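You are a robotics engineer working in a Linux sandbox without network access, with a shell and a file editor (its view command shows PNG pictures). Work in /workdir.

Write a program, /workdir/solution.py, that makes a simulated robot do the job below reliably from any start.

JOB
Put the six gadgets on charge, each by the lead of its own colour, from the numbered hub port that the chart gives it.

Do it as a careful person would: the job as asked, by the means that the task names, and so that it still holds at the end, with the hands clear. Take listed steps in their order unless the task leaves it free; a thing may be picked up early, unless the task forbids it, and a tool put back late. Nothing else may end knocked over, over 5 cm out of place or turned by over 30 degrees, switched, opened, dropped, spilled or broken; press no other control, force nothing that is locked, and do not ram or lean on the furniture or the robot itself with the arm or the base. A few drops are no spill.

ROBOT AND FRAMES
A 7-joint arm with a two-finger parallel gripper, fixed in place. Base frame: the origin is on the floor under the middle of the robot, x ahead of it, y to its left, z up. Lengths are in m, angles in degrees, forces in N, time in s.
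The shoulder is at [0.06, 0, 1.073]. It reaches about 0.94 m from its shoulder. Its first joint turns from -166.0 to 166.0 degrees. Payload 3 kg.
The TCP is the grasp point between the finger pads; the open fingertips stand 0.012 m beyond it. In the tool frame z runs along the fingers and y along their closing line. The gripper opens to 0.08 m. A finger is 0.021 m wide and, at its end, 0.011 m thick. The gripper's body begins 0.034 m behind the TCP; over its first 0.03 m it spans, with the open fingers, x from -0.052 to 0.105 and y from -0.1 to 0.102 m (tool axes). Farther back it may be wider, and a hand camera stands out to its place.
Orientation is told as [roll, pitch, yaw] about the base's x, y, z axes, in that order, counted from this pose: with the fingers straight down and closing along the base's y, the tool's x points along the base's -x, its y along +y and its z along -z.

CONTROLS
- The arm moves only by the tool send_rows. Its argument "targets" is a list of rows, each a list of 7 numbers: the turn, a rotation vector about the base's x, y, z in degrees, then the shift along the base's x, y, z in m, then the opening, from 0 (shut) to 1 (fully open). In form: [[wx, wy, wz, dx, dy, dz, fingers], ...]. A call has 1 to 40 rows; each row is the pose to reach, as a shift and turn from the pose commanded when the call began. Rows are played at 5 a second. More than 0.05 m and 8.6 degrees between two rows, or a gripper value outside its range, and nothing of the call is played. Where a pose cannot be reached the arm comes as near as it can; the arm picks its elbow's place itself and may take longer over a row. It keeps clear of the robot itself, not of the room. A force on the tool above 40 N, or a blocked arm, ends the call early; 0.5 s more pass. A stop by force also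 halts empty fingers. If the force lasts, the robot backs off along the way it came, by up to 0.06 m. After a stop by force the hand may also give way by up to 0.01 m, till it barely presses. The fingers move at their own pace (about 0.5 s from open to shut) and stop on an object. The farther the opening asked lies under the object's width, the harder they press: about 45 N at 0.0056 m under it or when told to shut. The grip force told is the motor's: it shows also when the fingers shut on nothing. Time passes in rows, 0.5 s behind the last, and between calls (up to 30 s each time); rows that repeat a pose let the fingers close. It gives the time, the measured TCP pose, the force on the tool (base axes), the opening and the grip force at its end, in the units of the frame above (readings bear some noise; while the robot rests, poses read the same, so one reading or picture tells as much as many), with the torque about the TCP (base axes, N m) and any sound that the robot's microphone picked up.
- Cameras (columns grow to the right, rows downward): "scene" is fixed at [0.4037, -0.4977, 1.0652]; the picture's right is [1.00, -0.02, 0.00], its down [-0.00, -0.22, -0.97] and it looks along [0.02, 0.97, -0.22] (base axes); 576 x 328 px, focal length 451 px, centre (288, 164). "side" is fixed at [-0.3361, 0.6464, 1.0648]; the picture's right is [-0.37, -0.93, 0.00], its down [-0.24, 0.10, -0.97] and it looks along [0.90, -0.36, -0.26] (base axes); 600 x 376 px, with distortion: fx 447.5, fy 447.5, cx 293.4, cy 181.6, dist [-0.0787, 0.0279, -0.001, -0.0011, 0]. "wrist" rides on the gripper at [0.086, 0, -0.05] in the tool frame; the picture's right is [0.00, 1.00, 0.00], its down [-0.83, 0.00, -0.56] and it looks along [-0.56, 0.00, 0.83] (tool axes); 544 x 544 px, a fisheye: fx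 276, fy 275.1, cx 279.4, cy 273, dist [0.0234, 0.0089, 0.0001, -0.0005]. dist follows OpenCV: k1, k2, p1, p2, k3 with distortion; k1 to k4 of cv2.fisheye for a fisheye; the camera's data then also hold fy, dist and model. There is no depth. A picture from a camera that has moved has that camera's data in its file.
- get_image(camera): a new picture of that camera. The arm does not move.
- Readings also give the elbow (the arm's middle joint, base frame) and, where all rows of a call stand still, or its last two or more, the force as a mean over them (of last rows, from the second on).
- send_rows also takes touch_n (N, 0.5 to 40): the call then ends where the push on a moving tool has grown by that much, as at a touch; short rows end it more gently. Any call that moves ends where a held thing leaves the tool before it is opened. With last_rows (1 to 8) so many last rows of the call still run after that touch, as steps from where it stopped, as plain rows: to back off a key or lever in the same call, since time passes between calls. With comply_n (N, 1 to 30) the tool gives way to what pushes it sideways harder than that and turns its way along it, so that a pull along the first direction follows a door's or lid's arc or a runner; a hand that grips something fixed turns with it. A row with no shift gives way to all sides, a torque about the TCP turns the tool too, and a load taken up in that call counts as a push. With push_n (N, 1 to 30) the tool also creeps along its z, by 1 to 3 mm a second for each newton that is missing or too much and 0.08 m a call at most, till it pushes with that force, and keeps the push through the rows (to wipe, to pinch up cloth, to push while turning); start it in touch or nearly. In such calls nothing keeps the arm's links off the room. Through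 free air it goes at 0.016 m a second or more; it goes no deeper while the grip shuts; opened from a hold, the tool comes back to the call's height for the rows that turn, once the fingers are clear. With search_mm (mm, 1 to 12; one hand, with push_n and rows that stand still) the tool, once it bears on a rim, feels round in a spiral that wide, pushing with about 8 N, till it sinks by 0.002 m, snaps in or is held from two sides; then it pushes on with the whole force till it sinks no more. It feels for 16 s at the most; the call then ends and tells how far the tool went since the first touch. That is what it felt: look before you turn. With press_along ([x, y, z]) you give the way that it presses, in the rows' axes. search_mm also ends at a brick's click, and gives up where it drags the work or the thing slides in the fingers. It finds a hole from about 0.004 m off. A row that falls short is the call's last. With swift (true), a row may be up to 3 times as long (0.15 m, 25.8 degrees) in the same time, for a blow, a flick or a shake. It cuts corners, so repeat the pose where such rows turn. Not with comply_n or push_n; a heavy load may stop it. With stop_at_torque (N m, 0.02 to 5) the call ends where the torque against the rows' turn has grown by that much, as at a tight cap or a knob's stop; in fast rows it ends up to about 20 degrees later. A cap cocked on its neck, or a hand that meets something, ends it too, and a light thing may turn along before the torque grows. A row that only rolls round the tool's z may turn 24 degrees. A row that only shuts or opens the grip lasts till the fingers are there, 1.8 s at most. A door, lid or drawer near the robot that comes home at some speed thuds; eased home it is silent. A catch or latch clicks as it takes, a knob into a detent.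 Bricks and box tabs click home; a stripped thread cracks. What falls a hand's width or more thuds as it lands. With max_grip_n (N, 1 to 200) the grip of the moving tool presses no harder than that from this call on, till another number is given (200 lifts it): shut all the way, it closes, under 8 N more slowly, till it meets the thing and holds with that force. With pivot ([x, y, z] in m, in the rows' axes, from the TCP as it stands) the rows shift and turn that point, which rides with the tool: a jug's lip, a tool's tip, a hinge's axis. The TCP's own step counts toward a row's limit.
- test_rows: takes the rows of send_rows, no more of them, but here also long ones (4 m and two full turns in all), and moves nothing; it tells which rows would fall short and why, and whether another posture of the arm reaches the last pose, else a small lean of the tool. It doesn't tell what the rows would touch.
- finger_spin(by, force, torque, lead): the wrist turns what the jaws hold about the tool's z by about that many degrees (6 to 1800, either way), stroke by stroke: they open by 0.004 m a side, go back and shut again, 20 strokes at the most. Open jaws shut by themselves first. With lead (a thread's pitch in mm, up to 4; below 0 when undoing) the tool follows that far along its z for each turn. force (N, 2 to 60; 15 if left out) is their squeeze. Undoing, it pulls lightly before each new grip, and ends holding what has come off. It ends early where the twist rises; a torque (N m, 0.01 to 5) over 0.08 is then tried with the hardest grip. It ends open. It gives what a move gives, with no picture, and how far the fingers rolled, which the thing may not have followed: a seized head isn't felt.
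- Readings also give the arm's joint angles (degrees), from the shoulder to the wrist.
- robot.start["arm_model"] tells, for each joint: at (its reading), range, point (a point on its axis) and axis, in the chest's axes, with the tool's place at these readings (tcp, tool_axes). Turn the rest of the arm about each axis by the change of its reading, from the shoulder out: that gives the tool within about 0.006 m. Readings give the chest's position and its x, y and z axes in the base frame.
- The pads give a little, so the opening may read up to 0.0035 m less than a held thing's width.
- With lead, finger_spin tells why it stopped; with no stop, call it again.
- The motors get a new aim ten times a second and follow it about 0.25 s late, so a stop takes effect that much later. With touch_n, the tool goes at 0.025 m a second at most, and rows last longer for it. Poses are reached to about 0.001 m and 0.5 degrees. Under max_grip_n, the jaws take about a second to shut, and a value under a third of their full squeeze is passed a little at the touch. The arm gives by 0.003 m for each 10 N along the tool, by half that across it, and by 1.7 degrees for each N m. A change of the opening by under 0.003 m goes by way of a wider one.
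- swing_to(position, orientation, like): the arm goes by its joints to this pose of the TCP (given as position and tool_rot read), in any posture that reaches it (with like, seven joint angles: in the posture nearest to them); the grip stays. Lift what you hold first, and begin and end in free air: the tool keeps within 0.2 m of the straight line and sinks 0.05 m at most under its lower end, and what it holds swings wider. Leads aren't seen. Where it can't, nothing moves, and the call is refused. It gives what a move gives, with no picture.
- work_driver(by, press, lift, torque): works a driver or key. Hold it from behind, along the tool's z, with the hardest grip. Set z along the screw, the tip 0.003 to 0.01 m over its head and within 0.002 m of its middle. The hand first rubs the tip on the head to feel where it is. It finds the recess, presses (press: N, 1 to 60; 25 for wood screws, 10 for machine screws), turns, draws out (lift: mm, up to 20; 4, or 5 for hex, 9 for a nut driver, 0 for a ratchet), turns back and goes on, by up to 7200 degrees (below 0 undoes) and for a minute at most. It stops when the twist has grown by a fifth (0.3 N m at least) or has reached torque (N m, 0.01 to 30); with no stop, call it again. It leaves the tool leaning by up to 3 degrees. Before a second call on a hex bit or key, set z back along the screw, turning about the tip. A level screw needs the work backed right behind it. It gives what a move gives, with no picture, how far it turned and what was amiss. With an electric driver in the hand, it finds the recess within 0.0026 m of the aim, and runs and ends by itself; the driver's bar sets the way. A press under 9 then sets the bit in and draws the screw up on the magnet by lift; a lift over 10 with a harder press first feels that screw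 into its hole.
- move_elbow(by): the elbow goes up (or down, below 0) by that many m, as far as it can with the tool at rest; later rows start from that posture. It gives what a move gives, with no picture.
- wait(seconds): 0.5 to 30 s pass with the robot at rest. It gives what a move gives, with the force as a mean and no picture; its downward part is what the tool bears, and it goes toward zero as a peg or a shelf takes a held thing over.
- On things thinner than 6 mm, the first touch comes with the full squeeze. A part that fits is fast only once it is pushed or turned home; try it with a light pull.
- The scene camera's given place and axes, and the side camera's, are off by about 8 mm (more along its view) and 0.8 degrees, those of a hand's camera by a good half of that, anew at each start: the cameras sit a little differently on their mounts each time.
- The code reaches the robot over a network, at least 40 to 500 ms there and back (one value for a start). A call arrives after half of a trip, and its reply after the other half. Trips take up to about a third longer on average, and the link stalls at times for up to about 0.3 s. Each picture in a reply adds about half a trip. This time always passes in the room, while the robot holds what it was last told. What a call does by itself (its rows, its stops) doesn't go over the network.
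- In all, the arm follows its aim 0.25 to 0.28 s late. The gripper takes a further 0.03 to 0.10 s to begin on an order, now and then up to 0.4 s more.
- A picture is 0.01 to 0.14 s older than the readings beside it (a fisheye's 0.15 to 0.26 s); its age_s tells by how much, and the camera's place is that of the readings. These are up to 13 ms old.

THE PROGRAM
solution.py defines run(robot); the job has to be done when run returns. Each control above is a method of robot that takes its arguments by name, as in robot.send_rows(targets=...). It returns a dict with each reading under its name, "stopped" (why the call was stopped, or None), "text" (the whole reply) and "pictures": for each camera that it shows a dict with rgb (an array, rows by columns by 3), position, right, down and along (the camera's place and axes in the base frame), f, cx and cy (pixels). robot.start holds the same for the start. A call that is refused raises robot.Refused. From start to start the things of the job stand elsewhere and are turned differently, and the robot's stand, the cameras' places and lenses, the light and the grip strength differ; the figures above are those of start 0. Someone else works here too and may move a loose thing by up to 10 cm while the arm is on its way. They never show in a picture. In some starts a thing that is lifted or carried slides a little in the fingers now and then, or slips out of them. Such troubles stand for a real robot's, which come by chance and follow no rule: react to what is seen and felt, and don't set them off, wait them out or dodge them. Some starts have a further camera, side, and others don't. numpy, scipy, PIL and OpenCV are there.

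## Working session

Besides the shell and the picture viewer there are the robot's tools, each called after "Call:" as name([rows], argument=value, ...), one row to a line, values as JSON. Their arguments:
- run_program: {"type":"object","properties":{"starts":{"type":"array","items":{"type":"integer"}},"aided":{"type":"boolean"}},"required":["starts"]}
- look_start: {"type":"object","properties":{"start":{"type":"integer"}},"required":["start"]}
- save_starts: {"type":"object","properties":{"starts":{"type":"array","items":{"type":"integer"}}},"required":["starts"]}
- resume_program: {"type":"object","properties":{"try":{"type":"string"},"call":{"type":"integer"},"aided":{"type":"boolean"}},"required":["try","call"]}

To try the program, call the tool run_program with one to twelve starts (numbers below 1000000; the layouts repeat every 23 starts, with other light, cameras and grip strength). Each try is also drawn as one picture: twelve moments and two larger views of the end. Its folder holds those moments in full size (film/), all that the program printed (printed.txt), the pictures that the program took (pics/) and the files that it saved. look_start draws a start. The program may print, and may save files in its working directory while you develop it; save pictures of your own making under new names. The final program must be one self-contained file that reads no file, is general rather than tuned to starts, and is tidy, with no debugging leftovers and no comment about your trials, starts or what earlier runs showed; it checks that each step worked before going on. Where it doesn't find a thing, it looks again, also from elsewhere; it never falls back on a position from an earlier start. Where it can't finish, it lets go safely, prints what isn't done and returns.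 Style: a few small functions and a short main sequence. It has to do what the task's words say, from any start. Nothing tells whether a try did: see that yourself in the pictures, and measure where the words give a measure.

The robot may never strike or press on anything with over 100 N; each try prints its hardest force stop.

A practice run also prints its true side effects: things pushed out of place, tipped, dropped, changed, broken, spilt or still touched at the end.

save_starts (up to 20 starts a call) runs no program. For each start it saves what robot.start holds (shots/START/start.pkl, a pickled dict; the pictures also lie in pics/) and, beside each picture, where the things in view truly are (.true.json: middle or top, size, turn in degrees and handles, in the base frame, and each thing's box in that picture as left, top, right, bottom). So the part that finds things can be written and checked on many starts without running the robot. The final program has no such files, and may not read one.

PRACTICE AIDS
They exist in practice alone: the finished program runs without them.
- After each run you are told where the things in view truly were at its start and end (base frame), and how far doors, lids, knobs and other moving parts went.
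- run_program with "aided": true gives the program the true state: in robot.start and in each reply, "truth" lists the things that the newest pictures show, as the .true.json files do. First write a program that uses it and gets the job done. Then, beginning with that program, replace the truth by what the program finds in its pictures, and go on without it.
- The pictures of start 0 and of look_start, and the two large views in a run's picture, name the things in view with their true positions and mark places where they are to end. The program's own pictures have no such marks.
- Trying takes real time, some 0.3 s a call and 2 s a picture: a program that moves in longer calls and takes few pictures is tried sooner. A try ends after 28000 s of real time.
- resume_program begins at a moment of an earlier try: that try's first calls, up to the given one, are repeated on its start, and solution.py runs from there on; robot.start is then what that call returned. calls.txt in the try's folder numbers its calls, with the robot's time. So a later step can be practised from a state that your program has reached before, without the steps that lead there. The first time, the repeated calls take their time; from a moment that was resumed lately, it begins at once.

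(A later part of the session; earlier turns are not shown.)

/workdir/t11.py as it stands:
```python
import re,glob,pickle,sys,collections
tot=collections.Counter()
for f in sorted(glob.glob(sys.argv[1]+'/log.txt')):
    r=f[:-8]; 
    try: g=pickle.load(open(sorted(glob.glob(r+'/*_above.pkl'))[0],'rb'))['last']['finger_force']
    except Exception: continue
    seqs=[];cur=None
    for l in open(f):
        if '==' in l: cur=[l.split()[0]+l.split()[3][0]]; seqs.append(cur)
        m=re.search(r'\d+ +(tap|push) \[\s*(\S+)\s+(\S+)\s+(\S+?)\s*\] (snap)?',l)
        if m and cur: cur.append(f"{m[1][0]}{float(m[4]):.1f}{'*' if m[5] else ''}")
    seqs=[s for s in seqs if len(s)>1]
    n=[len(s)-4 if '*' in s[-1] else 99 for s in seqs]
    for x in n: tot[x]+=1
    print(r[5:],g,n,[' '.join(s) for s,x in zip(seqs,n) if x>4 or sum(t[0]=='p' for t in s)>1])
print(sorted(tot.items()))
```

Call:
run_program(starts=[111,108,107,106,104,34], aided=true)

```text
start 111: the program ran to its end; ended at 1119 s after 628 calls; force stops 0; side effects: none; picture: runs/031_start111/film.png
truly, at the start (base frame, m): charging lead middle [0.524, 0.253, 0.742]; hub plug middle [0.566, 0.353, 0.744], turned -36.0 degrees; gadget plug middle [0.607, 0.322, 0.744], turned -36.0 degrees; charging lead middle [0.359, 0.569, 0.742]; hub plug middle [0.367, 0.671, 0.744], turned -9.0 degrees; gadget plug middle [0.418, 0.662, 0.744], turned -9.0 degrees; charging lead middle [0.719, 0.171, 0.742]; hub plug middle [0.78, 0.262, 0.744], turned -48.0 degrees; gadget plug middle [0.814, 0.222, 0.744], turned -48.0 degrees; charging lead middle [0.318, 0.451, 0.742]; hub plug middle [0.393, 0.529, 0.744], turned -58.0 degrees; gadget plug middle [0.42, 0.485, 0.744], turned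 -58.0 degrees; charging lead middle [0.477, 0.321, 0.742]; hub plug middle [0.49, 0.429, 0.744], turned -21.0 degrees; gadget plug middle [0.538, 0.41, 0.744], turned -21.0 degrees; charging lead middle [0.57, 0.15, 0.742]
truly, at the end (base frame, m): charging lead middle [0.526, 0.607, 0.839]; hub plug middle [0.566, 0.53, 0.778], turned 135.0 degrees; gadget plug middle [0.49, 0.698, 0.856], turned 135.0 degrees; charging lead middle [0.574, 0.615, 0.892]; hub plug middle [0.523, 0.573, 0.778], turned 135.0 degrees; gadget plug middle [0.564, 0.624, 0.901], turned -45.0 degrees; charging lead middle [0.621, 0.477, 0.813]; hub plug middle [0.65, 0.445, 0.778], turned 135.0 degrees; gadget plug middle [0.638, 0.55, 0.836], turned -46.0 degrees; charging lead middle [0.646, 0.529, 0.873]; hub plug middle [0.608, 0.488, 0.778], turned 136.0 degrees; gadget plug middle [0.713, 0.476, 0.856], turned 135.0 degrees; charging lead middle [0.755, 0.375, 0.822]; hub plug middle [0.735, 0.36, 0.778], turned 135.0 degrees; gadget plug middle [0.787, 0.401, 0.851], turned -46.0 degrees; charging lead middle [0.764, 0.346, 0.886]

start 108: the program ran to its end; ended at 1107 s after 566 calls; force stops 0; side effects: none; picture: runs/031_start108/film.png
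truly, at the start (base frame, m): charging lead middle [0.495, 0.228, 0.742]; hub plug middle [0.534, 0.329, 0.744], turned -35.0 degrees; gadget plug middle [0.577, 0.298, 0.744], turned -35.0 degrees; charging lead middle [0.226, 0.559, 0.742]; hub plug middle [0.324, 0.607, 0.744], turned -78.0 degrees; gadget plug middle [0.334, 0.556, 0.744], turned -78.0 degrees; charging lead middle [0.688, 0.163, 0.742]; hub plug middle [0.752, 0.251, 0.744], turned -50.0 degrees; gadget plug middle [0.784, 0.21, 0.744], turned -51.0 degrees; charging lead middle [0.34, 0.322, 0.743]; hub plug middle [0.38, 0.428, 0.744], turned -33.0 degrees; gadget plug middle [0.412, 0.391, 0.744], turned -24.0 degrees; charging lead middle [0.416, 0.317, 0.744]; hub plug middle [0.478, 0.404, 0.744], turned -50.0 degrees; gadget plug middle [0.514, 0.365, 0.744], turned -52.0 degrees; charging lead middle [0.61, 0.173, 0.742]
truly, at the end (base frame, m): charging lead middle [0.508, 0.565, 0.89]; hub plug middle [0.53, 0.495, 0.778], turned 134.0 degrees; gadget plug middle [0.454, 0.663, 0.856], turned -45.0 degrees; charging lead middle [0.499, 0.617, 0.869]; hub plug middle [0.488, 0.537, 0.778], turned 135.0 degrees; gadget plug middle [0.528, 0.589, 0.901], turned 133.0 degrees; charging lead middle [0.581, 0.44, 0.819]; hub plug middle [0.615, 0.41, 0.778], turned 135.0 degrees; gadget plug middle [0.603, 0.514, 0.836], turned -46.0 degrees; charging lead middle [0.635, 0.444, 0.829]; hub plug middle [0.573, 0.453, 0.778], turned -45.0 degrees; gadget plug middle [0.677, 0.44, 0.856], turned 135.0 degrees; charging lead middle [0.692, 0.383, 0.843]; hub plug middle [0.7, 0.325, 0.778], turned 136.0 degrees; gadget plug middle [0.751, 0.366, 0.851], turned 136.0 degrees; charging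 lead middle [0.735, 0.321, 0.889]

start 107: the program ran to its end; ended at 1296 s after 638 calls; force stops 0; side effects: none; picture: runs/031_start107/film.png
truly, at the start (base frame, m): charging lead middle [0.447, 0.232, 0.742]; hub plug middle [0.496, 0.329, 0.744], turned -41.0 degrees; gadget plug middle [0.535, 0.295, 0.744], turned -41.0 degrees; charging lead middle [0.214, 0.378, 0.741]; hub plug middle [0.256, 0.475, 0.744], turned -38.0 degrees; gadget plug middle [0.285, 0.457, 0.744], turned -30.0 degrees; charging lead middle [0.668, 0.155, 0.742]; hub plug middle [0.744, 0.232, 0.744], turned -59.0 degrees; gadget plug middle [0.771, 0.187, 0.744], turned -59.0 degrees; charging lead middle [0.301, 0.395, 0.742]; hub plug middle [0.384, 0.464, 0.744], turned -63.0 degrees; gadget plug middle [0.406, 0.417, 0.744], turned -64.0 degrees; charging lead middle [0.388, 0.355, 0.742]; hub plug middle [0.453, 0.444, 0.744], turned -55.0 degrees; gadget plug middle [0.482, 0.401, 0.744], turned -55.0 degrees; charging lead middle [0.555, 0.197, 0.742]
truly, at the end (base frame, m): charging lead middle [0.508, 0.564, 0.891]; hub plug middle [0.53, 0.495, 0.778], turned 134.0 degrees; gadget plug middle [0.455, 0.663, 0.856], turned -45.0 degrees; charging lead middle [0.508, 0.621, 0.869]; hub plug middle [0.488, 0.538, 0.778], turned 136.0 degrees; gadget plug middle [0.529, 0.589, 0.901], turned 135.0 degrees; charging lead middle [0.651, 0.485, 0.863]; hub plug middle [0.615, 0.41, 0.778], turned 135.0 degrees; gadget plug middle [0.603, 0.514, 0.836], turned -45.0 degrees; charging lead middle [0.612, 0.495, 0.876]; hub plug middle [0.573, 0.452, 0.778], turned 135.0 degrees; gadget plug middle [0.677, 0.44, 0.856], turned 136.0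 degrees; charging lead middle [0.696, 0.394, 0.858]; hub plug middle [0.7, 0.325, 0.778], turned 135.0 degrees; gadget plug middle [0.751, 0.365, 0.851], turned 135.0 degrees; charging lead middle [0.752, 0.335, 0.879]

start 106: the program ran to its end; ended at 1138 s after 626 calls; force stops 0; side effects: none; picture: runs/031_start106/film.png
truly, at the start (base frame, m): charging lead middle [0.506, 0.199, 0.742]; hub plug middle [0.551, 0.297, 0.744], turned -39.0 degrees; gadget plug middle [0.592, 0.264, 0.744], turned -39.0 degrees; charging lead middle [0.27, 0.422, 0.743]; hub plug middle [0.337, 0.514, 0.744], turned -44.0 degrees; gadget plug middle [0.351, 0.476, 0.744], turned -36.0 degrees; charging lead middle [0.576, -0.032, 0.741]; hub plug middle [0.616, 0.068, 0.744], turned -36.0 degrees; gadget plug middle [0.658, 0.037, 0.744], turned -36.0 degrees; charging lead middle [0.318, 0.383, 0.743]; hub plug middle [0.407, 0.445, 0.744], turned -68.0 degrees; gadget plug middle [0.425, 0.396, 0.744], turned -69.0 degrees; charging lead middle [0.397, 0.233, 0.742]; hub plug middle [0.433, 0.335, 0.744], turned -33.0 degrees; gadget plug middle [0.476, 0.306, 0.744], turned -33.0 degrees; charging lead middle [0.438, 0.097, 0.74]
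truly, at the end (base frame, m): charging lead middle [0.507, 0.493, 0.891]; hub plug middle [0.53, 0.424, 0.778], turned 134.0 degrees; gadget plug middle [0.454, 0.592, 0.856], turned -45.0 degrees; charging lead middle [0.51, 0.55, 0.87]; hub plug middle [0.488, 0.466, 0.778], turned 135.0 degrees; gadget plug middle [0.528, 0.518, 0.901], turned 135.0 degrees; charging lead middle [0.655, 0.401, 0.871]; hub plug middle [0.615, 0.339, 0.778], turned 135.0 degrees; gadget plug middle [0.602, 0.444, 0.836], turned -45.0 degrees; charging lead middle [0.611, 0.424, 0.874]; hub plug middle [0.573, 0.382, 0.778], turned 136.0 degrees; gadget plug middle [0.678, 0.369, 0.856], turned 136.0 degrees; charging lead middle [0.716, 0.301, 0.885]; hub plug middle [0.7, 0.254, 0.778], turned 135.0 degrees; gadget plug middle [0.752, 0.295, 0.851], turned -45.0 degrees; charging lead middle [0.724, 0.229, 0.881]

start 104: the program ran to its end; ended at 1202 s after 679 calls; force stops 0; side effects: none; picture: runs/031_start104/film.png
truly, at the start (base frame, m): charging lead middle [0.487, 0.211, 0.742]; hub plug middle [0.551, 0.299, 0.744], turned -50.0 degrees; gadget plug middle [0.584, 0.259, 0.744], turned -50.0 degrees; charging lead middle [0.321, 0.358, 0.742]; hub plug middle [0.321, 0.467, 0.744], turned -14.0 degrees; gadget plug middle [0.372, 0.453, 0.744], turned -14.0 degrees; charging lead middle [0.678, 0.01, 0.742]; hub plug middle [0.681, 0.118, 0.744], turned -16.0 degrees; gadget plug middle [0.73, 0.104, 0.744], turned -15.0 degrees; charging lead middle [0.406, 0.346, 0.742]; hub plug middle [0.45, 0.452, 0.744], turned -32.0 degrees; gadget plug middle [0.487, 0.406, 0.744], turned -33.0 degrees; charging lead middle [0.442, 0.27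, 0.742]; hub plug middle [0.496, 0.359, 0.744], turned -43.0 degrees; gadget plug middle [0.533, 0.332, 0.744], turned -49.0 degrees; charging lead middle [0.639, 0.137, 0.742]
truly, at the end (base frame, m): charging lead middle [0.537, 0.524, 0.891]; hub plug middle [0.566, 0.459, 0.778], turned 134.0 degrees; gadget plug middle [0.489, 0.628, 0.856], turned -45.0 degrees; charging lead middle [0.487, 0.559, 0.89]; hub plug middle [0.521, 0.503, 0.781], turned 134.0 degrees; gadget plug middle [0.564, 0.553, 0.902], turned -46.0 degrees; charging lead middle [0.695, 0.424, 0.858]; hub plug middle [0.65, 0.375, 0.778], turned 135.0 degrees; gadget plug middle [0.638, 0.479, 0.836], turned -45.0 degrees; charging lead middle [0.684, 0.395, 0.84]; hub plug middle [0.608, 0.417, 0.778], turned 134.0 degrees; gadget plug middle [0.712, 0.405, 0.858], turned 135.0 degrees; charging lead middle [0.756, 0.345, 0.881]; hub plug middle [0.735, 0.29, 0.778], turned 135.0 degrees; gadget plug middle [0.786, 0.33, 0.851], turned -44.0 degrees; charging lead middle [0.783, 0.296, 0.88]

start 34: the program ran to its end; ended at 1143 s after 623 calls; force stops 1, the hardest at 40 N; side effects: none; picture: runs/031_start34/film.png
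truly, at the start (base frame, m): charging lead middle [0.57, 0.268, 0.742]; hub plug middle [0.627, 0.36, 0.744], turned -46.0 degrees; gadget plug middle [0.663, 0.323, 0.744], turned -46.0 degrees; charging lead middle [0.369, 0.531, 0.742]; hub plug middle [0.404, 0.631, 0.744], turned -40.0 degrees; gadget plug middle [0.45, 0.605, 0.744], turned -34.0 degrees; charging lead middle [0.748, 0.032, 0.742]; hub plug middle [0.739, 0.14, 0.744], turned -9.0 degrees; gadget plug middle [0.79, 0.131, 0.744], turned -9.0 degrees; charging lead middle [0.372, 0.481, 0.744]; hub plug middle [0.465, 0.533, 0.744], turned -72.0 degrees; gadget plug middle [0.475, 0.5, 0.744], turned -69.0 degrees; charging lead middle [0.443, 0.327, 0.742]; hub plug middle [0.521, 0.402, 0.744], turned -60.0 degrees; gadget plug middle [0.546, 0.356, 0.744], turned -60.0 degrees; charging lead middle [0.635, 0.129, 0.742]
truly, at the end (base frame, m): charging lead middle [0.592, 0.573, 0.886]; hub plug middle [0.601, 0.495, 0.778], turned 134.0 degrees; gadget plug middle [0.525, 0.663, 0.856], turned -46.0 degrees; charging lead middle [0.566, 0.614, 0.87]; hub plug middle [0.559, 0.537, 0.778], turned 135.0 degrees; gadget plug middle [0.599, 0.589, 0.901], turned 135.0 degrees; charging lead middle [0.722, 0.458, 0.868]; hub plug middle [0.685, 0.41, 0.778], turned 136.0 degrees; gadget plug middle [0.673, 0.514, 0.836], turned -46.0 degrees; charging lead middle [0.649, 0.459, 0.866]; hub plug middle [0.644, 0.452, 0.778], turned 136.0 degrees; gadget plug middle [0.748, 0.44, 0.856], turned 135.0 degrees; charging lead middle [0.803, 0.329, 0.818]; hub plug middle [0.77, 0.325, 0.778], turned 135.0 degrees; gadget plug middle [0.823, 0.366, 0.851], turned 136.0 degrees; charging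 lead middle [0.8, 0.316, 0.856]
```

```bash
cd /workdir; python3 t11.py 'runs/031_*' | cut -c1-700; grep "!!\|STOP\|HEARD\|snag\|END" runs/031*/log.txt | cut -c10-170
```

```text
031_start104 29.6 [1, 1, 1, 1, 1, 1, 2, 1, 1, 1, 1, 1] []
031_start106 23.0 [1, 1, 1, 1, 1, 5, 1, 1, 1, 1, 1, 2] ['276g t0.3 t0.2 t-0.3 t0.1 t-0.2 t-0.0 t-1.1 p-6.7*']
031_start107 22.4 [1, 1, 1, 1, 1, 1, 3, 3, 1, 1, 1, 1] ['341g t-2.3 t-2.3 t-2.9 p-4.6 t-5.4 p-9.0*']
031_start108 21.1 [1, 1, 3, 2, 1, 1, 2, 1, 1, 1, 1, 1] []
031_start111 20.9 [1, 7, 2, 1, 5, 2, 1, 1, 1, 1, 1, 2] ['100g t-5.2 t-5.4 t-5.5 t-5.5 t-5.8 t-5.8 t-5.8 t-6.0 t-7.3 p-12.7*', '253h t0.8 t0.8 t0.5 t1.0 t0.5 t0.7 t-2.9 p-8.4*']
031_start34 24.1 [1, 2, 1, 1, 1, 2, 1, 4, 1, 1, 1, 1] []
[(1, 56), (2, 9), (3, 3), (4, 1), (5, 2), (7, 1)]
start104/log.txt:650    snag [-260.   42.  143.] [1.7, -1.7, -1.1]
start104/log.txt:653    snag [-260.    0.  140.] [2.9, -1.4, -1.3]
start104/log.txt:656    snag [-259.    6.  149.] [2.8, -2.0, -1.7]
start104/log.txt:678 !! All six gadgets are plugged in.
start104/log.txt:678 END t 1201.7
start106/log.txt:625 !! All six gadgets are plugged in.
start106/log.txt:625 END t 1137.2
start107/log.txt:637 !! All six gadgets are plugged in.
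start107/log.txt:637 END t 1294.8
start108/log.txt:565 !! All six gadgets are plugged in.
start108/log.txt:565 END t 1106.0
start111/log.txt:628 !! All six gadgets are plugged in.
start111/log.txt:628 END t 1118.4
start34/log.txt:186     STOP send_rows stopped in row 1: the force on the tool passed its limit at 40 N (the readings are from after the stop); the commanded pos
start34/log.txt:382    snag [ 91. -14.  47.] [0.1, -0.7, 0.2]
start34/log.txt:385    snag [ 91. -14.  47.] [-0.3, -1.2, 0.3]
start34/log.txt:388    snag [90. -8. 90.] [-0.7, -0.8, -0.4]
start34/log.txt:622 !! All six gadgets are plugged in.
start34/log.txt:622 END t 1142.4
```

```bash
cd /workdir; ls; wc -l src/*.py; cat mk.sh; ls runs | tail -12
```

```text
__pycache__
cls.py
dev.py
devtools.py
drop.py
ev.py
ev2.py
exp.py
lg.py
lib.py
m2.py
mk.sh
mont.py
ovs.py
pics
runs
shots
show.py
solution.py
src
src_v1
src_v2
start0
t1.py
t10.py
t11.py
t12.py
t13.py
t2.py
t3.py
t4.py
t5.py
t6.py
t7.py
t8.py
t9.py
v
   92 src/a_geo.py
   64 src/b_view.py
  269 src/c_station.py
  201 src/d_arm.py
  117 src/e_plugs.py
  471 src/f_job.py
 1214 total
#!/bin/bash
# ./mk.sh [experiment.py] -> development build; ./mk.sh final -> clean build
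if [ "$1" = final ]; then cat src/[a-y]_*.py | grep -v '#D$' > solution.py; else cat src/[a-y]_*.py devtools.py $1 > solution.py; fi
python3 -m py_compile solution.py
030_start104
030_start107
030_start108
030_start111
030_start27
030_start34
031_start104
031_start106
031_start107
031_start108
031_start111
031_start34
```

```bash
cd /workdir; cat src/a_geo.py src/b_view.py
```

```text
"""Puts six gadgets on charge: each lead goes from the hub port on the chart to its gadget."""
import collections
import contextlib
import functools
import itertools
import time

import cv2
import numpy as np
from numpy.lib.stride_tricks import sliding_window_view
from scipy import ndimage
from scipy.linalg import block_diag
from scipy.optimize import least_squares, linear_sum_assignment
from scipy.spatial.transform import Rotation

UP = np.array([0.0, 0.0, 1.0])
DOWN_TOOL = np.diag([-1.0, 1.0, -1.0])
SHOULDER = np.array([0.06, 0.0, 1.073])
PAINT = {"red": (175, 55, 52), "yellow": (225, 190, 55), "green": (62, 135, 75),
         "blue": (55, 97, 175), "white": (216, 216, 212), "black": (58, 58, 58)}
TABLE_PAINT = (200, 193, 165)
HUB_HEIGHT = 0.030
PORT_PITCH = 0.060
PORT_SIZE = (0.013, 0.0055)
SOCKET_SIZE = (0.009, 0.004)
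HAND = np.array([(x, y, z) for x, half, z in [
    (-8, 22, 12), (8, 22, 12), (-10, 35, -12), (10, 35, -12), (-17, 100, -36), (17, 100, -36), (-30, 100, -65),
    (30, 100, -65), (-53, 35, -46), (-53, 35, -82), (94, 16, -50), (109, 16, -69), (-45, 30, -120), (-45, 30, -160),
    (-50, 30, -200), (-50, 30, -240), (-50, 30, -280), (0, 50, -200)] for y in np.linspace(-half, half, 9)]) / 1000
DEBUG = {}  #D


class Trouble(Exception):
    """A step did not work."""


# ---------------------------------------------------------------- geometry

def unit(vector):
    vector = np.asarray(vector, float)
    return vector / np.linalg.norm(vector, axis=-1, keepdims=True)


def turn(axis, degrees):
    return Rotation.from_rotvec(unit(axis) * np.radians(degrees)).as_matrix()


def matrix(rotvec):
    return Rotation.from_rotvec(rotvec).as_matrix()


def rotvec(rotation):
    return Rotation.from_matrix(rotation).as_rotvec()


def heading(degrees):
    return np.array([np.cos(np.radians(degrees)), np.sin(np.radians(degrees)), 0.0])


def azimuth(vector):
    return np.degrees(np.arctan2(vector[1], vector[0]))


def grid(origin, axes, xs, ys):
    """Points of a plane, rows along ys and columns along xs."""
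    return origin + xs[None, :, None] * axes[:, 0] + ys[:, None, None] * axes[:, 1]


def span(half, step):
    count = int(round(half / step))
    return np.arange(-count, count + 1) * step


def between(start, end, count):
    """Evenly spaced poses after start, up to end."""
    spin = rotvec(end[1] @ start[1].T)
    return [(start[0] + (end[0] - start[0]) * part, matrix(spin * part) @ start[1])
            for part in np.arange(1, count + 1) / count]


def unrolled(start, end, count):
    """Like between, but only the fingers' direction changes on the way; the roll is that of the end."""
    tilt = np.cross(end[1][:, 2], start[1][:, 2])
    angle = np.arctan2(np.linalg.norm(tilt), end[1][:, 2] @ start[1][:, 2])
    return between((start[0], matrix(tilt * angle / max(np.linalg.norm(tilt), 1e-9)) @ end[1]), end, count)


def tool_pose(reading):
    rotation = Rotation.from_euler("xyz", reading["tool_rot"], degrees=True).as_matrix()
    return np.array(reading["position"], float), rotation @ DOWN_TOOL


# ---------------------------------------------------------------- pictures

class View:
    """A picture of the wrist camera; mount is its shared correction (shift, rotation vector)."""

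    def __init__(self, picture, reading, mount):
        self.rgb = np.asarray(picture["rgb"], np.float32)
        self.light = self.rgb.mean(-1)
        self.place = np.array(picture["position"], float)
        self.axes = np.array([picture["right"], picture["down"], picture["along"]], float).T
        self.focal = np.array([picture["f"], picture.get("fy", picture["f"])])
        self.centre = np.array([picture["cx"], picture["cy"]])
        self.dist = picture["dist"]
        self.tcp, self.tool = tool_pose(reading)
        self.opening = reading["grip_width"]
        self.mount = mount

    def eye(self):
        return self.place + self.axes @ self.mount[:3]

    def pixels(self, points):
        local = (points - self.eye()) @ (self.axes @ matrix(self.mount[3:]))
        radius = np.hypot(local[..., 0], local[..., 1]) + 1e-12
        angle = np.arctan2(radius, local[..., 2])
        bent = angle * np.polyval([*self.dist[3::-1], 1.0], angle ** 2)
        return self.centre + self.focal * local[..., :2] * (bent / radius)[..., None]

    def sample(self, points, image=None):
        """The picture's values (or those of an image made from it) at a 2D array of points."""
        at = self.pixels(points).astype(np.float32)
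        return cv2.remap(self.rgb if image is None else image, at[..., 0], at[..., 1],
                         cv2.INTER_LINEAR, borderMode=cv2.BORDER_REPLICATE)

    def shows(self, points):
        """Which points lie in the picture and are not hidden by the hand."""
        at = self.pixels(points) - self.centre
        seen = (np.abs(at).max(-1) < 258) & (np.linalg.norm(at, axis=-1) < 305)
        eye = (self.eye() - self.tcp) @ self.tool
        ray = (points - self.tcp) @ self.tool - eye
        for face in (0.012, 0.004, -0.004, -0.012):
            part = (face - eye[0]) / np.minimum(ray[..., 0], -1e-9)
            y, z = np.abs(eye[1] + part * ray[..., 1]), eye[2] + part * ray[..., 2]
            finger = (z < 0.016) & (y > self.opening / 2 - 0.004) & (y < self.opening / 2 + 0.026 - 0.6 * z)
            seen &= ~((part < 1) & (finger | (z < -0.030)))
        return seen


def tones(rgb):
    """Log brightness, redness and blueness."""
    log = np.log(rgb + 6.0)
    return np.stack([log.mean(-1), log[..., 0] - log[..., 1], log[..., 2] - log[..., 1]], -1)


def peak(score):
    """The highest point of a 2D score as fractional (row, column), and its value."""
    top = np.array(np.unravel_index(np.argmax(score), score.shape))
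    at = top.astype(float)
    for axis, step in enumerate(np.eye(2, dtype=int)):
        if 0 < top[axis] < score.shape[axis] - 1:
            before, middle, after = (score[tuple(top + k * step)] for k in (-1, 0, 1))
            at[axis] += 0.5 * (before - after) / min(before - 2 * middle + after, -1e-9)
    return at, score[tuple(top)]
```

```bash
cd /workdir; cat src/c_station.py src/d_arm.py
```

```text
# ---------------------------------------------------------------- hub, gadgets and chart

def facing(away):
    """Axes of the work: to the right, away from the robot, up."""
    away = unit([away[0], away[1], 0.0])
    return np.array([np.cross(away, UP), away, UP]).T


def digit_rows(flat, step, shortest, longest):
    """Rows of six light marks on a dark ground: (clearness, first, last) in pixels, best first."""
    size = int(longest / 11 / step) | 1
    marks = cv2.morphologyEx(flat, cv2.MORPH_TOPHAT, np.ones((size, size), np.uint8))
    marks = cv2.GaussianBlur(marks, (0, 0), size / 8)
    spots = np.argwhere((marks == ndimage.maximum_filter(marks, size)) & (marks > 0.15))
    first, last = (spots[k] for k in np.triu_indices(len(spots), 1))
    length = np.linalg.norm(last - first, axis=1) * step
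    first, last = (end[(length > shortest) & (length < longest)] for end in (first, last))
    line = first[:, None] + (last - first)[:, None] * np.linspace(0, 1, 11)[:, None]
    values = ndimage.map_coordinates(marks, line.transpose(2, 0, 1), order=1)
    clearness = values[:, ::2].min(1) - values[:, 1::2].max(1)
    return [(clearness[k], first[k], last[k]) for k in np.argsort(-clearness) if clearness[k] > 0.08]


def hub_likeness(view, origin, axes):
    """How well the picture agrees with a grey, numbered hub at origin and a wooden rack behind it."""
    us, vs = span(0.24, 0.003), span(0.08, 0.003)
    u, v = np.meshgrid(us, vs)
    expected = np.zeros(u.shape + (2,), np.float32)
    expected[v > 0.02] = (-0.6, -0.6)
    expected[(np.abs(u) < 0.187) & (np.abs(v + 0.015) < 0.03)] = (-0.8, 0.6)
    expected[(np.abs(u) < 0.18) & (np.abs(u % PORT_PITCH - 0.03) < 0.006) & (np.abs(v + 0.022) < 0.009)] = (0.3, 0.3)
    shown = tones(view.sample(grid(origin, axes, us, vs))) @ np.float32([[1, 0], [0, -1], [0, 1]])
    return cv2.matchTemplate(shown, cv2.blur(expected, (3, 3)), cv2.TM_CCOEFF_NORMED)[0, 0]


def spot_hub(view, top=0.77, step=0.002):
    """The middle of the port row and the axes of the work, from the hub's numbers; or None."""
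    points = grid(np.append(view.tcp[:2], top), np.eye(3), span(0.7, step), span(0.7, step))
    flat = np.where(view.shows(points), view.sample(points, tones(view.rgb))[..., 0], 6).astype(np.float32)
    best, found = 0.55, None
    for _, first, last in digit_rows(flat, step, 4.5 * PORT_PITCH, 5.5 * PORT_PITCH)[:12]:
        first, last = points[tuple(first)], points[tuple(last)]
        middle, away = (first + last) / 2, np.cross(UP, last - first)
        axes = facing(away * np.sign(away @ (middle - SHOULDER)))
        likeness = hub_likeness(view, middle + 0.022 * axes[:, 1], axes)
        DEBUG.setdefault('like',[]).append(round(float(likeness),2))  #D
        if likeness > best:
            best, found = likeness, (middle + 0.022 * axes[:, 1], axes)
    return found


def slot_score(view, middle, axes, reach, size, step=0.0005):
    """How much a level patch round middle looks like a dark slot with a light rim, point by point."""
    u, v = np.meshgrid(span(size[0] / 2 + 0.003, step), span(size[1] / 2 + 0.0025, step))
    edge = np.maximum(np.abs(u) - size[0] / 2, np.abs(v) - size[1] / 2)
    patterns = [cv2.GaussianBlur(np.select([edge < 0, edge < 0.001], [-1, rim]).astype(np.float32), (0, 0), 0.0006 / step)
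                for rim in (0.3, 2.5)]
    us, vs = (span(half + step * (count // 2), step) for half, count in zip(reach, edge.shape[::-1]))
    patch = view.sample(grid(middle, axes, us, vs), view.light)
    patch += 3.0 * (np.indices(patch.shape).sum(0) % 2).astype(np.float32)
    points = grid(middle, axes, span(reach[0], step), span(reach[1], step))
    score = np.max([cv2.matchTemplate(patch, pattern, cv2.TM_CCOEFF_NORMED) for pattern in patterns], 0)
    return np.where(view.shows(points), score, 0), points


def best_slot(view, score, points):
    """The pixel of the clearest slot in a score, or None."""
    at, value = peak(score)
    if value < 0.6 or min(at) == 0 or min(np.array(score.shape) - 1 - at) == 0:
        return None
    return view.pixels(np.array([ndimage.map_coordinates(points[..., k], at[:, None], order=1)[0] for k in range(3)]))


def port_places(origin, axes):
    return origin + np.outer((np.arange(6) - 2.5) * PORT_PITCH, axes[:, 0])


def port_sightings(view, origin, axes, reach):
    """(view, port, pixel) of the ports; the row as a whole is sought within reach first."""
    ports = port_places(origin, axes)
    scores = [slot_score(view, port, axes, (reach, reach), PORT_SIZE) for port in ports]
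    together = sum(ndimage.maximum_filter(score, 11) for score, _ in scores)
    shift = grid(0, axes, span(reach, 0.0005), span(reach, 0.0005))[np.unravel_index(
        np.argmax(cv2.blur(together.astype(np.float32), (7, 7))), together.shape)]
    window = (0.005 + reach / 3, 0.005)
    pixels = [best_slot(view, *slot_score(view, port + shift, axes, window, PORT_SIZE)) for port in ports]
    return [(view, number, pixel) for number, pixel in enumerate(pixels) if pixel is not None]


def calibrate(views, origin, axes):
    """Fits the hub's place and the camera's mount to the ports as they show in the views."""
    mount, guess = views[0].mount, np.concatenate([origin, [azimuth(axes[:, 1])], views[0].mount])

    def errors(values):
        mount[:] = values[4:]
        ports = port_places(values[:3], facing(heading(values[3])))
        return np.concatenate([view.pixels(ports[number]) - pixel for view, number, pixel in seen]
                              + [mount / np.repeat([0.02, 0.02], 3)])

    for reach in (0.022, 0.006, 0.003):
        seen = [entry for view in views for entry in port_sightings(view, origin, axes, reach)]
        if len(seen) < 2 * len(views):
            raise Trouble("the hub's ports do not show")
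        guess = least_squares(errors, guess, loss="cauchy", f_scale=1.5 if reach > 0.01 else 0.7, x_scale="jac").x
        origin, axes = guess[:3], facing(heading(guess[3]))
    sightings = np.bincount([number for _, number, _ in seen], minlength=6)
    if sightings.min() < 1 or sightings.mean() < 3 or np.median(np.abs(errors(guess))) > 1.0:
        raise Trouble("the hub's ports do not fit together")
    DEBUG.update(err=errors(guess),seen=seen)  #D
    return origin, axes


def triangulate(sightings, guess):
    """The point that shows at the given (view, pixel)s, and its worst error in pixels."""
    fit = least_squares(lambda point: np.concatenate([view.pixels(point) - pixel for view, pixel in sightings]),
                        guess, x_scale=0.001)
    return fit.x, np.abs(fit.fun).max()


def socket_candidates(views, origin, axes, step=0.001):
    """Places behind the hub where several views agree on a slot, clearest first."""
    middle, maps = origin + axes @ [0, 0.06, 0.085], []
    for view in views:
        score, _ = slot_score(view, middle, axes, (0.38, 0.06), SOCKET_SIZE, step / 2)
        maps.append((ndimage.maximum_filter(score, 3).astype(np.float32), (view.eye() - middle) @ axes))
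    heights, us, vs = span(0.06, step), span(0.34, step), span(0.03, step)
    votes = np.zeros((len(heights), len(vs), len(us)), np.float32)
    for layer, height in zip(votes, heights):
        scores = []
        for score, eye in maps:
            scale = eye[2] / (eye[2] - height)
            warp = np.array([[2 * scale, 0, ((us[0] - eye[0]) * scale + eye[0] + 0.38) * 2 / step],
                             [0, 2 * scale, ((vs[0] - eye[1]) * scale + eye[1] + 0.06) * 2 / step]])
            scores.append(cv2.warpAffine(score, warp, layer.shape[::-1], flags=cv2.WARP_INVERSE_MAP + cv2.INTER_LINEAR))
        layer[:] = np.sort(scores, 0)[-2] + 0.1 * np.mean(scores, 0)
    tops = np.argwhere((votes == ndimage.maximum_filter(votes, 13)) & (votes > 0.55))
    tops = sorted(tops, key=lambda top: -votes[tuple(top)])
    DEBUG['votes']=[votes[tuple(top)] for top in tops]  #D
    return [middle + axes @ [us[column], vs[row], heights[layer]] for layer, row, column in tops]


def measure_socket(views, guess, axes):
    """The socket's place and the colour of the top round it, or None."""
    seen = [(view, best_slot(view, *slot_score(view, guess, axes, (0.003, 0.003), SOCKET_SIZE))) for view in views]
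    seen = [(view, pixel) for view, pixel in seen if pixel is not None and unit(view.eye() - guess)[2] > 0.55]
    if len(seen) < 2:
        return None
    place, error = triangulate(seen, guess)
    beside = grid(place, axes, np.array([-16, -13, -10, 10, 13, 16]) / 1000, span(0.002, 0.002))
    nearest = max((view for view, _ in seen), key=lambda view: unit(view.eye() - place)[2])
    DEBUG['e']=(error,len(seen))  #D
    return (place, np.median(nearest.sample(beside), (0, 1))) if error < 1.0 else None


def name_colours(samples):
    """Names six colour samples, each colour once, whatever the light: (mismatch, names)."""
    found, known = tones(np.array(samples)), tones(np.array(list(PAINT.values()), float))
    gap = ((found - found.mean(0))[:, None] - (known - known.mean(0))) * [0.6, 1, 1]
    cost = np.linalg.norm(gap, axis=-1)
    rows, columns = linear_sum_assignment(cost)
    return cost[rows, columns].max(), [list(PAINT)[column] for column in columns]


def find_sockets(views, origin, axes):
    """The socket of each gadget by its colour."""
    found = [measure_socket(views, guess, axes) for guess in socket_candidates(views, origin, axes)[:14]]
    found = [entry for entry in found if entry]
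    row, kept = np.median([place @ axes[:, 1] for place, _ in found[:5]] or [0]), []
    for place, colour in found:
        if abs(place @ axes[:, 1] - row) < 0.008 and all(abs((place - other) @ axes[:, 0]) > 0.05 for other, _ in kept):
            kept.append((place, colour))
    mismatch, names = name_colours([colour for _, colour in kept[:6]]) if len(kept) >= 6 else (1, [])
    DEBUG['sock']=mismatch  #D
    if mismatch > 0.6:
        raise Trouble("the gadgets' sockets do not all show")
    return {name: place for name, (place, _) in zip(names, kept)}


def read_chart(views, origin, axes, step=0.001):
    """The port (0 to 5) of each colour, from the lines that end over the chart's numbers."""
    sheet, readings = axes @ turn([1, 0, 0], 60), []
    points = grid(origin + axes @ [0, 0.146, 0.1], sheet, span(0.22, step), span(0.06, step))
    for view in views:
        flat = np.where(view.shows(points), view.sample(points, tones(view.rgb))[..., 0], 6).astype(np.float32)
        for _, first, last in digit_rows(flat, step, 0.19, 0.30)[:3]:
            ends = sorted((points[tuple(first)], points[tuple(last)]), key=lambda end: end @ axes[:, 0])
            for shift in grid(0, sheet, span(0.005, 0.001), span(0.018, 0.003) + 0.034).reshape(-1, 3):
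                stubs = np.linspace(*ends, 6)[None] + shift
                if view.shows(stubs).all():
                    readings.append(name_colours(view.sample(stubs)[0]))
    mismatch, names = min(readings, default=(1, []))
    DEBUG['chart']=mismatch  #D
    if mismatch > 0.5:
        raise Trouble("the chart cannot be read")
    return {name: port for port, name in enumerate(names)}


class Station:
    """Where the hub, the sockets and the table are, and which port each colour gets."""

    def __init__(self, arm):
        self.bias = collections.defaultdict(lambda: np.zeros(3))
        for aside in (0, 0.03, -0.03, 0.05):
            try:
                self.survey(arm, aside)
                return
            except Trouble as trouble:
                print(f"Looking again: {trouble}")
        raise Trouble("the hub, the gadgets and the chart cannot be made out")

    def survey(self, arm, aside):
        """Measures everything from six views; aside shifts the places that they are taken from."""
        arm.mount[:] = 0
        top, axes = self.search(arm, aside)
        arm.travel(top + axes @ [aside, -0.11, 0.22], leaning(axes[:, 1], 0, -1))
        views = [arm.look()]
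        top, axes = spot_hub(views[0]) or (top, axes)
        for place, tool in [((aside, -0.07, 0.13), leaning(-axes[:, 1], 25))] + [
                ((u + aside, -0.02, 0.18), leaning(axes[:, 1], 40)) for u in (0.24, 0.09, -0.09, -0.24)]:
            arm.travel(top + axes @ place, tool)
            views.append(arm.look())
        top, self.axes = calibrate(views, top, axes)
        self.origin, self.ports = top - HUB_HEIGHT * UP, port_places(top, self.axes)
        self.right, self.away = self.axes[:, 0], self.axes[:, 1]
        self.sockets = find_sockets(views[2:], top, self.axes)
        self.chart = read_chart(views, top, self.axes)
        self.front = self.table_front(views[0])

    @staticmethod
    def search(arm, aside):
        """Looks round for the hub."""
        for bearing in (20, -20, 60, -60, 0, 40):
            arm.travel(SHOULDER + (0.08 - aside) * UP + (0.38 + aside) * heading(bearing), leaning(heading(bearing), 0, -1))
            found = spot_hub(arm.look())
            if found:
                return found
        raise Trouble("the hub is nowhere to be seen")

    def table_front(self, view):
        """Where the light table top ends towards the robot, as far as the view shows it."""
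        vs = span(0.1, 0.001) - 0.25
        points = grid(self.origin, self.axes, span(0.2, 0.005), vs)
        light = np.median(view.sample(points, view.light) * view.shows(points), 1)
        return vs[light < 0.7 * np.median(light[-80:])].max(initial=vs[0])

    def at(self, u, v, height):
        return self.origin + self.axes @ [u, v, height]

    def local(self, points):
        return (points - self.origin) @ self.axes

    def hides(self, eye, points):
        """Which points are hidden from the eye by the hub or the rack, or lie behind them."""
        eye, points = self.local(eye), self.local(points)
        hidden = np.zeros(points.shape[:-1], bool)
        for part in (0, 0.5, 1):
            u, v, _ = np.moveaxis(points + (eye - points) * part * 0.028 / (eye[2] - 0.005), -1, 0)
            hidden |= (np.abs(u) < 0.19) & (v > -0.036) | (np.abs(u) < 0.33) & (v > 0.022) | (v > 0.1)
            hidden |= (np.abs(u) < 0.207) & (np.abs(v + 0.008) < 0.014)
        return hidden

    def clearance(self, place, tool):
        """The least gap between the hand and the hub, its plugs, the rack, the gadgets and the chart."""
        boxes = [(0, 0.19, -0.035, 0.017, HUB_HEIGHT), (0, 0.16, -0.008, 0.008, 0.062),
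                 (0, 0.33, 0.022, 0.11, 0.03), (0, 0.26, 0.12, 1, 1)]
        boxes += [(u, 0.055, v - 0.02, v + 0.02, top + 0.03) for u, v, top in self.local(np.array([*self.sockets.values()]))]
        middle, half, front, back, top = np.array(boxes).T[..., None]
        u, v, height = self.local(place + HAND @ tool.T).T
        return np.max([np.abs(u - middle) - half, front - v, v - back, height - top], 0).min()
# ---------------------------------------------------------------- the arm

class Joints:
    """The arm's kinematics and a planner for postures that keep off the joint limits."""

    def __init__(self, start):
        model, chest = start["arm_model"], np.array(start["chest axes"]).T
        self.zero = np.array(model["at"])
        self.low, self.high = np.array(model["range"]).T
        self.points = np.array(model["point"]) @ chest.T + start["chest position"]
        self.axes = unit(np.array(model["axis"]) @ chest.T)
        self.tcp = chest @ model["tcp"] + start["chest position"]
        self.tool = matrix(rotvec(chest @ np.array(model["tool_axes"]).T))

    def forward(self, path):
        """Tool places, tool axes and Jacobians per degree for an array of postures."""
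        spins = matrix((self.axes * np.radians(path - self.zero)[..., None]).reshape(-1, 3)).reshape(-1, 7, 3, 3)
        total, shift = np.tile(np.eye(3), (len(path), 1, 1)), 0
        points, axes = np.zeros((2, len(path), 7, 3))
        for k in range(7):
            points[:, k], axes[:, k] = total @ self.points[k] + shift, total @ self.axes[k]
            total = total @ spins[:, k]
            shift = points[:, k] - total @ self.points[k]
        places = total @ self.tcp + shift
        jacobians = np.concatenate([np.cross(axes, places[:, None] - points), axes], -1)
        return places, total @ self.tool, np.radians(jacobians.transpose(0, 2, 1))

    def misfit(self, path, poses, weights, loose):
        """Residuals (pose error and strain) and their Jacobians; the loose poses may have any roll."""
        places, tools, jacobians = self.forward(path)
        wanted = np.array([tool for _, tool in poses])
        errors = np.hstack([places - [place for place, _ in poses], rotvec(tools @ wanted.transpose(0, 2, 1))])
        fingers = tools[loose, :, 2]
        errors[loose, 3:] = np.cross(wanted[loose, :, 2], fingers)
        jacobians[loose, 3:] -= fingers[:, :, None] * (fingers[:, None] @ jacobians[loose, 3:])
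        weights = np.outer(weights, np.repeat([100.0, 8.0], 3))
        below, above = 4 * np.exp((self.low - path) / 12), 4 * np.exp((path - self.high) / 12)
        return (np.hstack([errors * weights, below + above, path[:, 2:3] / 80]),
                np.hstack([jacobians * weights[..., None], (above - below)[..., None] * np.eye(7) / 12,
                           np.tile(np.eye(7)[2] / 80, (len(path), 1, 1))]))

    def relax(self, poses, path, start=None, firmness=1.0, loose=slice(0)):
        """Improves a path of postures through the poses, the last of them exactly: (cost, path)."""
        path, count = np.array(path, float), len(poses)
        steps = (np.eye(7 * count) - np.eye(7 * count, k=-7)) / 25 * (start is not None)
        weights = np.append(np.full(count - 1, firmness), 20)
        change = np.inf
        for _ in range(30):
            moves = steps @ (path - (0 if start is None else start)).ravel()
            errors, jacobians = self.misfit(path, poses, weights, loose)
            if np.abs(change).max() < 0.2:
                break
            slope = steps.T @ moves + np.einsum("nij,ni->nj", jacobians, errors).ravel()
            curve = steps.T @ steps + block_diag(*(jacobians.transpose(0, 2, 1) @ jacobians + 2e-4 * np.eye(7)))
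            change = -np.linalg.solve(curve, slope).reshape(count, 7)
            path += change * min(1, 20 / np.abs(change).max())
        return moves @ moves + np.sum(errors ** 2), path

    def postures(self, pose):
        """Distinct postures that reach the pose, as (strain, angles), easiest first."""
        found = []
        for forearm in (0, -120, 120):
            seed = np.array([azimuth(pose[0] - SHOULDER), 20, 0, 120, forearm, 30, -45.0])
            tool = self.forward(seed[None])[1][0]
            roll = np.degrees(np.arctan2(tool[:, 1] @ pose[1][:, 0], tool[:, 0] @ pose[1][:, 0]))
            roll *= np.sign(self.axes[6] @ self.tool[:, 2])
            for wrist in {np.clip(roll + k, -150, 150) for k in (-360, 0, 360) if abs(roll + k) < 240}:
                cost, path = self.relax([pose], [seed + wrist * np.eye(7)[6]])
                if cost < 12 and all(np.abs(path[0] - other).max() > 25 for _, other in found):
                    found.append((cost, path[0]))
        return sorted(found, key=lambda entry: entry[0])

    def plan(self, start, poses, loose=slice(0)):
        """The easiest path of postures from start through the poses: (cost, path)."""
        parts, paths = np.arange(1, len(poses) + 1)[:, None] / len(poses), []
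        for strain, goal in self.postures(poses[-1]):
            path = start + (goal - start) * parts
            for firmness in (0.1, 1.0):
                cost, path = self.relax(poses, path, start, firmness, loose)
            paths.append((cost + 3 * strain, path))
        if not paths:
            raise Trouble("a pose is out of reach")
        return min(paths, key=lambda entry: entry[0])

    def winding(self, angles):
        """-1 to 1: where the wrist's roll stands in its range."""
        return (2 * angles[6] - self.low[6] - self.high[6]) / (self.high[6] - self.low[6])

    def can_follow(self, start, poses):
        """Whether the arm gets through the poses without turning the hand the long way round."""
        try:
            path = self.plan(start, poses)[1]
        except Trouble:
            return False
        halfway = (np.vstack([start, path[:-1]]) + path) / 2
        tools = self.forward(np.vstack([halfway, path]))[1]
        return all(np.linalg.norm(rotvec(tool @ wanted.T)) < 0.7 for tool, (_, wanted) in zip(tools, poses * 2))

    def shortcuts(self, start, path, slack):
        """Drops the postures that a straight swing of the joints passes closely anyway."""
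        def close(passed):
            direct = start + (passed[-1] - start) * np.arange(1, len(passed) + 1)[:, None] / len(passed)
            (places, tools, _), (direct_places, direct_tools, _) = self.forward(passed), self.forward(direct)
            gap = max(np.abs(places - direct_places).max(), 0.15 * np.abs(tools - direct_tools)[..., 2].max())
            return len(passed) == 1 or gap < slack and np.abs(passed[-1] - start)[4:].sum() < 100
        kept = []
        while len(path):
            far = max(k for k in range(len(path)) if close(path[:k + 1]))
            start, path = path[far], path[far + 1:]
            kept.append(start)
        return kept


class Arm:
    """The robot's controls in terms of tool poses."""

    def __init__(self, robot):
        self.robot, self.joints = robot, Joints(robot.start)
        self.grip, self.mount = 1.0, np.zeros(6)
        self.held, self.heard = None, collections.Counter()
        self.note(robot.start)

    def note(self, reading):
        self.reading = reading
        self.place, self.tool = tool_pose(reading)
        self.angles = np.array(reading["joint angles"])
        self.heard.update((reading.get("heard") or "").replace(",", " ").split())
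        return reading

    def rows(self, poses, **options):
        rows = [[*np.degrees(rotvec(tool @ self.tool.T)), *(place - self.place), self.grip] for place, tool in poses]
        try:
            return self.note(self.robot.send_rows(targets=np.array(rows).tolist(), **options))
        except self.robot.Refused as refusal:
            raise Trouble(f"a move was refused ({refusal})") from refusal

    def line(self, place, tool=None, step=0.04, **options):
        """Goes straight to a pose. Only with touch_n may the move end early."""
        goal = (np.asarray(place), self.tool if tool is None else tool)
        count = max(np.linalg.norm(goal[0] - self.place) / step, np.linalg.norm(rotvec(goal[1] @ self.tool.T)) / 0.14)
        poses = between((self.place, self.tool), goal, int(count) + 1)
        for first in range(0, len(poses), 40):
            if self.rows(poses[first:first + 40], **options)["stopped"]:
                break
        if not (options.get("touch_n") and self.reading["stopped"]):
            self.confirm(goal)
        return self.reading

    def confirm(self, goal):
        if self.reading["stopped"]:
            raise Trouble(f"the arm was stopped ({self.reading['stopped']})")
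        if np.linalg.norm(goal[0] - self.place) > 0.008 or np.linalg.norm(rotvec(goal[1] @ self.tool.T)) > 0.06:
            raise Trouble("the arm fell short")

    def swing(self, angles, goal=None, splits=2):
        place, tool = goal or (part[0] for part in self.joints.forward(angles[None])[:2])
        angles_xyz = Rotation.from_matrix(tool @ DOWN_TOOL.T).as_euler("xyz", degrees=True)
        try:
            self.note(self.robot.swing_to(position=place.tolist(), orientation=angles_xyz.tolist(), like=angles.tolist()))
        except self.robot.Refused:
            if splits:
                self.swing((self.angles + angles) / 2, None, splits - 1)
                self.swing(angles, goal, splits - 1)
            else:
                self.line(place, tool)
        self.confirm((place, tool))

    def follow(self, poses, loose=slice(0), slack=0.025):
        """Passes near the poses and ends at the last, in postures that keep off the joint limits."""
        _, path = self.joints.plan(self.angles, poses, loose)
        *hops, last = self.joints.shortcuts(self.angles, path, slack)
        for angles in hops:
            self.swing(angles)
        self.swing(last, poses[-1])

    def travel(self, place, tool):
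        """Goes through free air with an empty hand, turning the wrist whichever way is easier."""
        self.follow(unrolled((self.place, self.tool), (place, tool), 6), loose=slice(5))

    def fingers(self, grip, **options):
        self.grip = grip
        return self.rows([(self.place, self.tool)], **options)

    def holds(self):
        return self.grip == 0 and self.reading["grip_width"] > 0.006

    def release(self):
        self.fingers(0.33)

    def look(self):
        time.sleep(0.25)
        return View(self.robot.get_image(camera="wrist")["pictures"]["wrist"], self.reading, self.mount)


def leaning(pointing, lean, side=1):
    """Tool axes with the fingers tilted by lean towards a level direction; side 1 puts the camera on that side."""
    sin, cos = np.sin(np.radians(lean)), np.cos(np.radians(lean))
    x, z = side * (cos * pointing + sin * UP), sin * pointing - cos * UP
    return np.array([x, np.cross(z, x), z]).T
```

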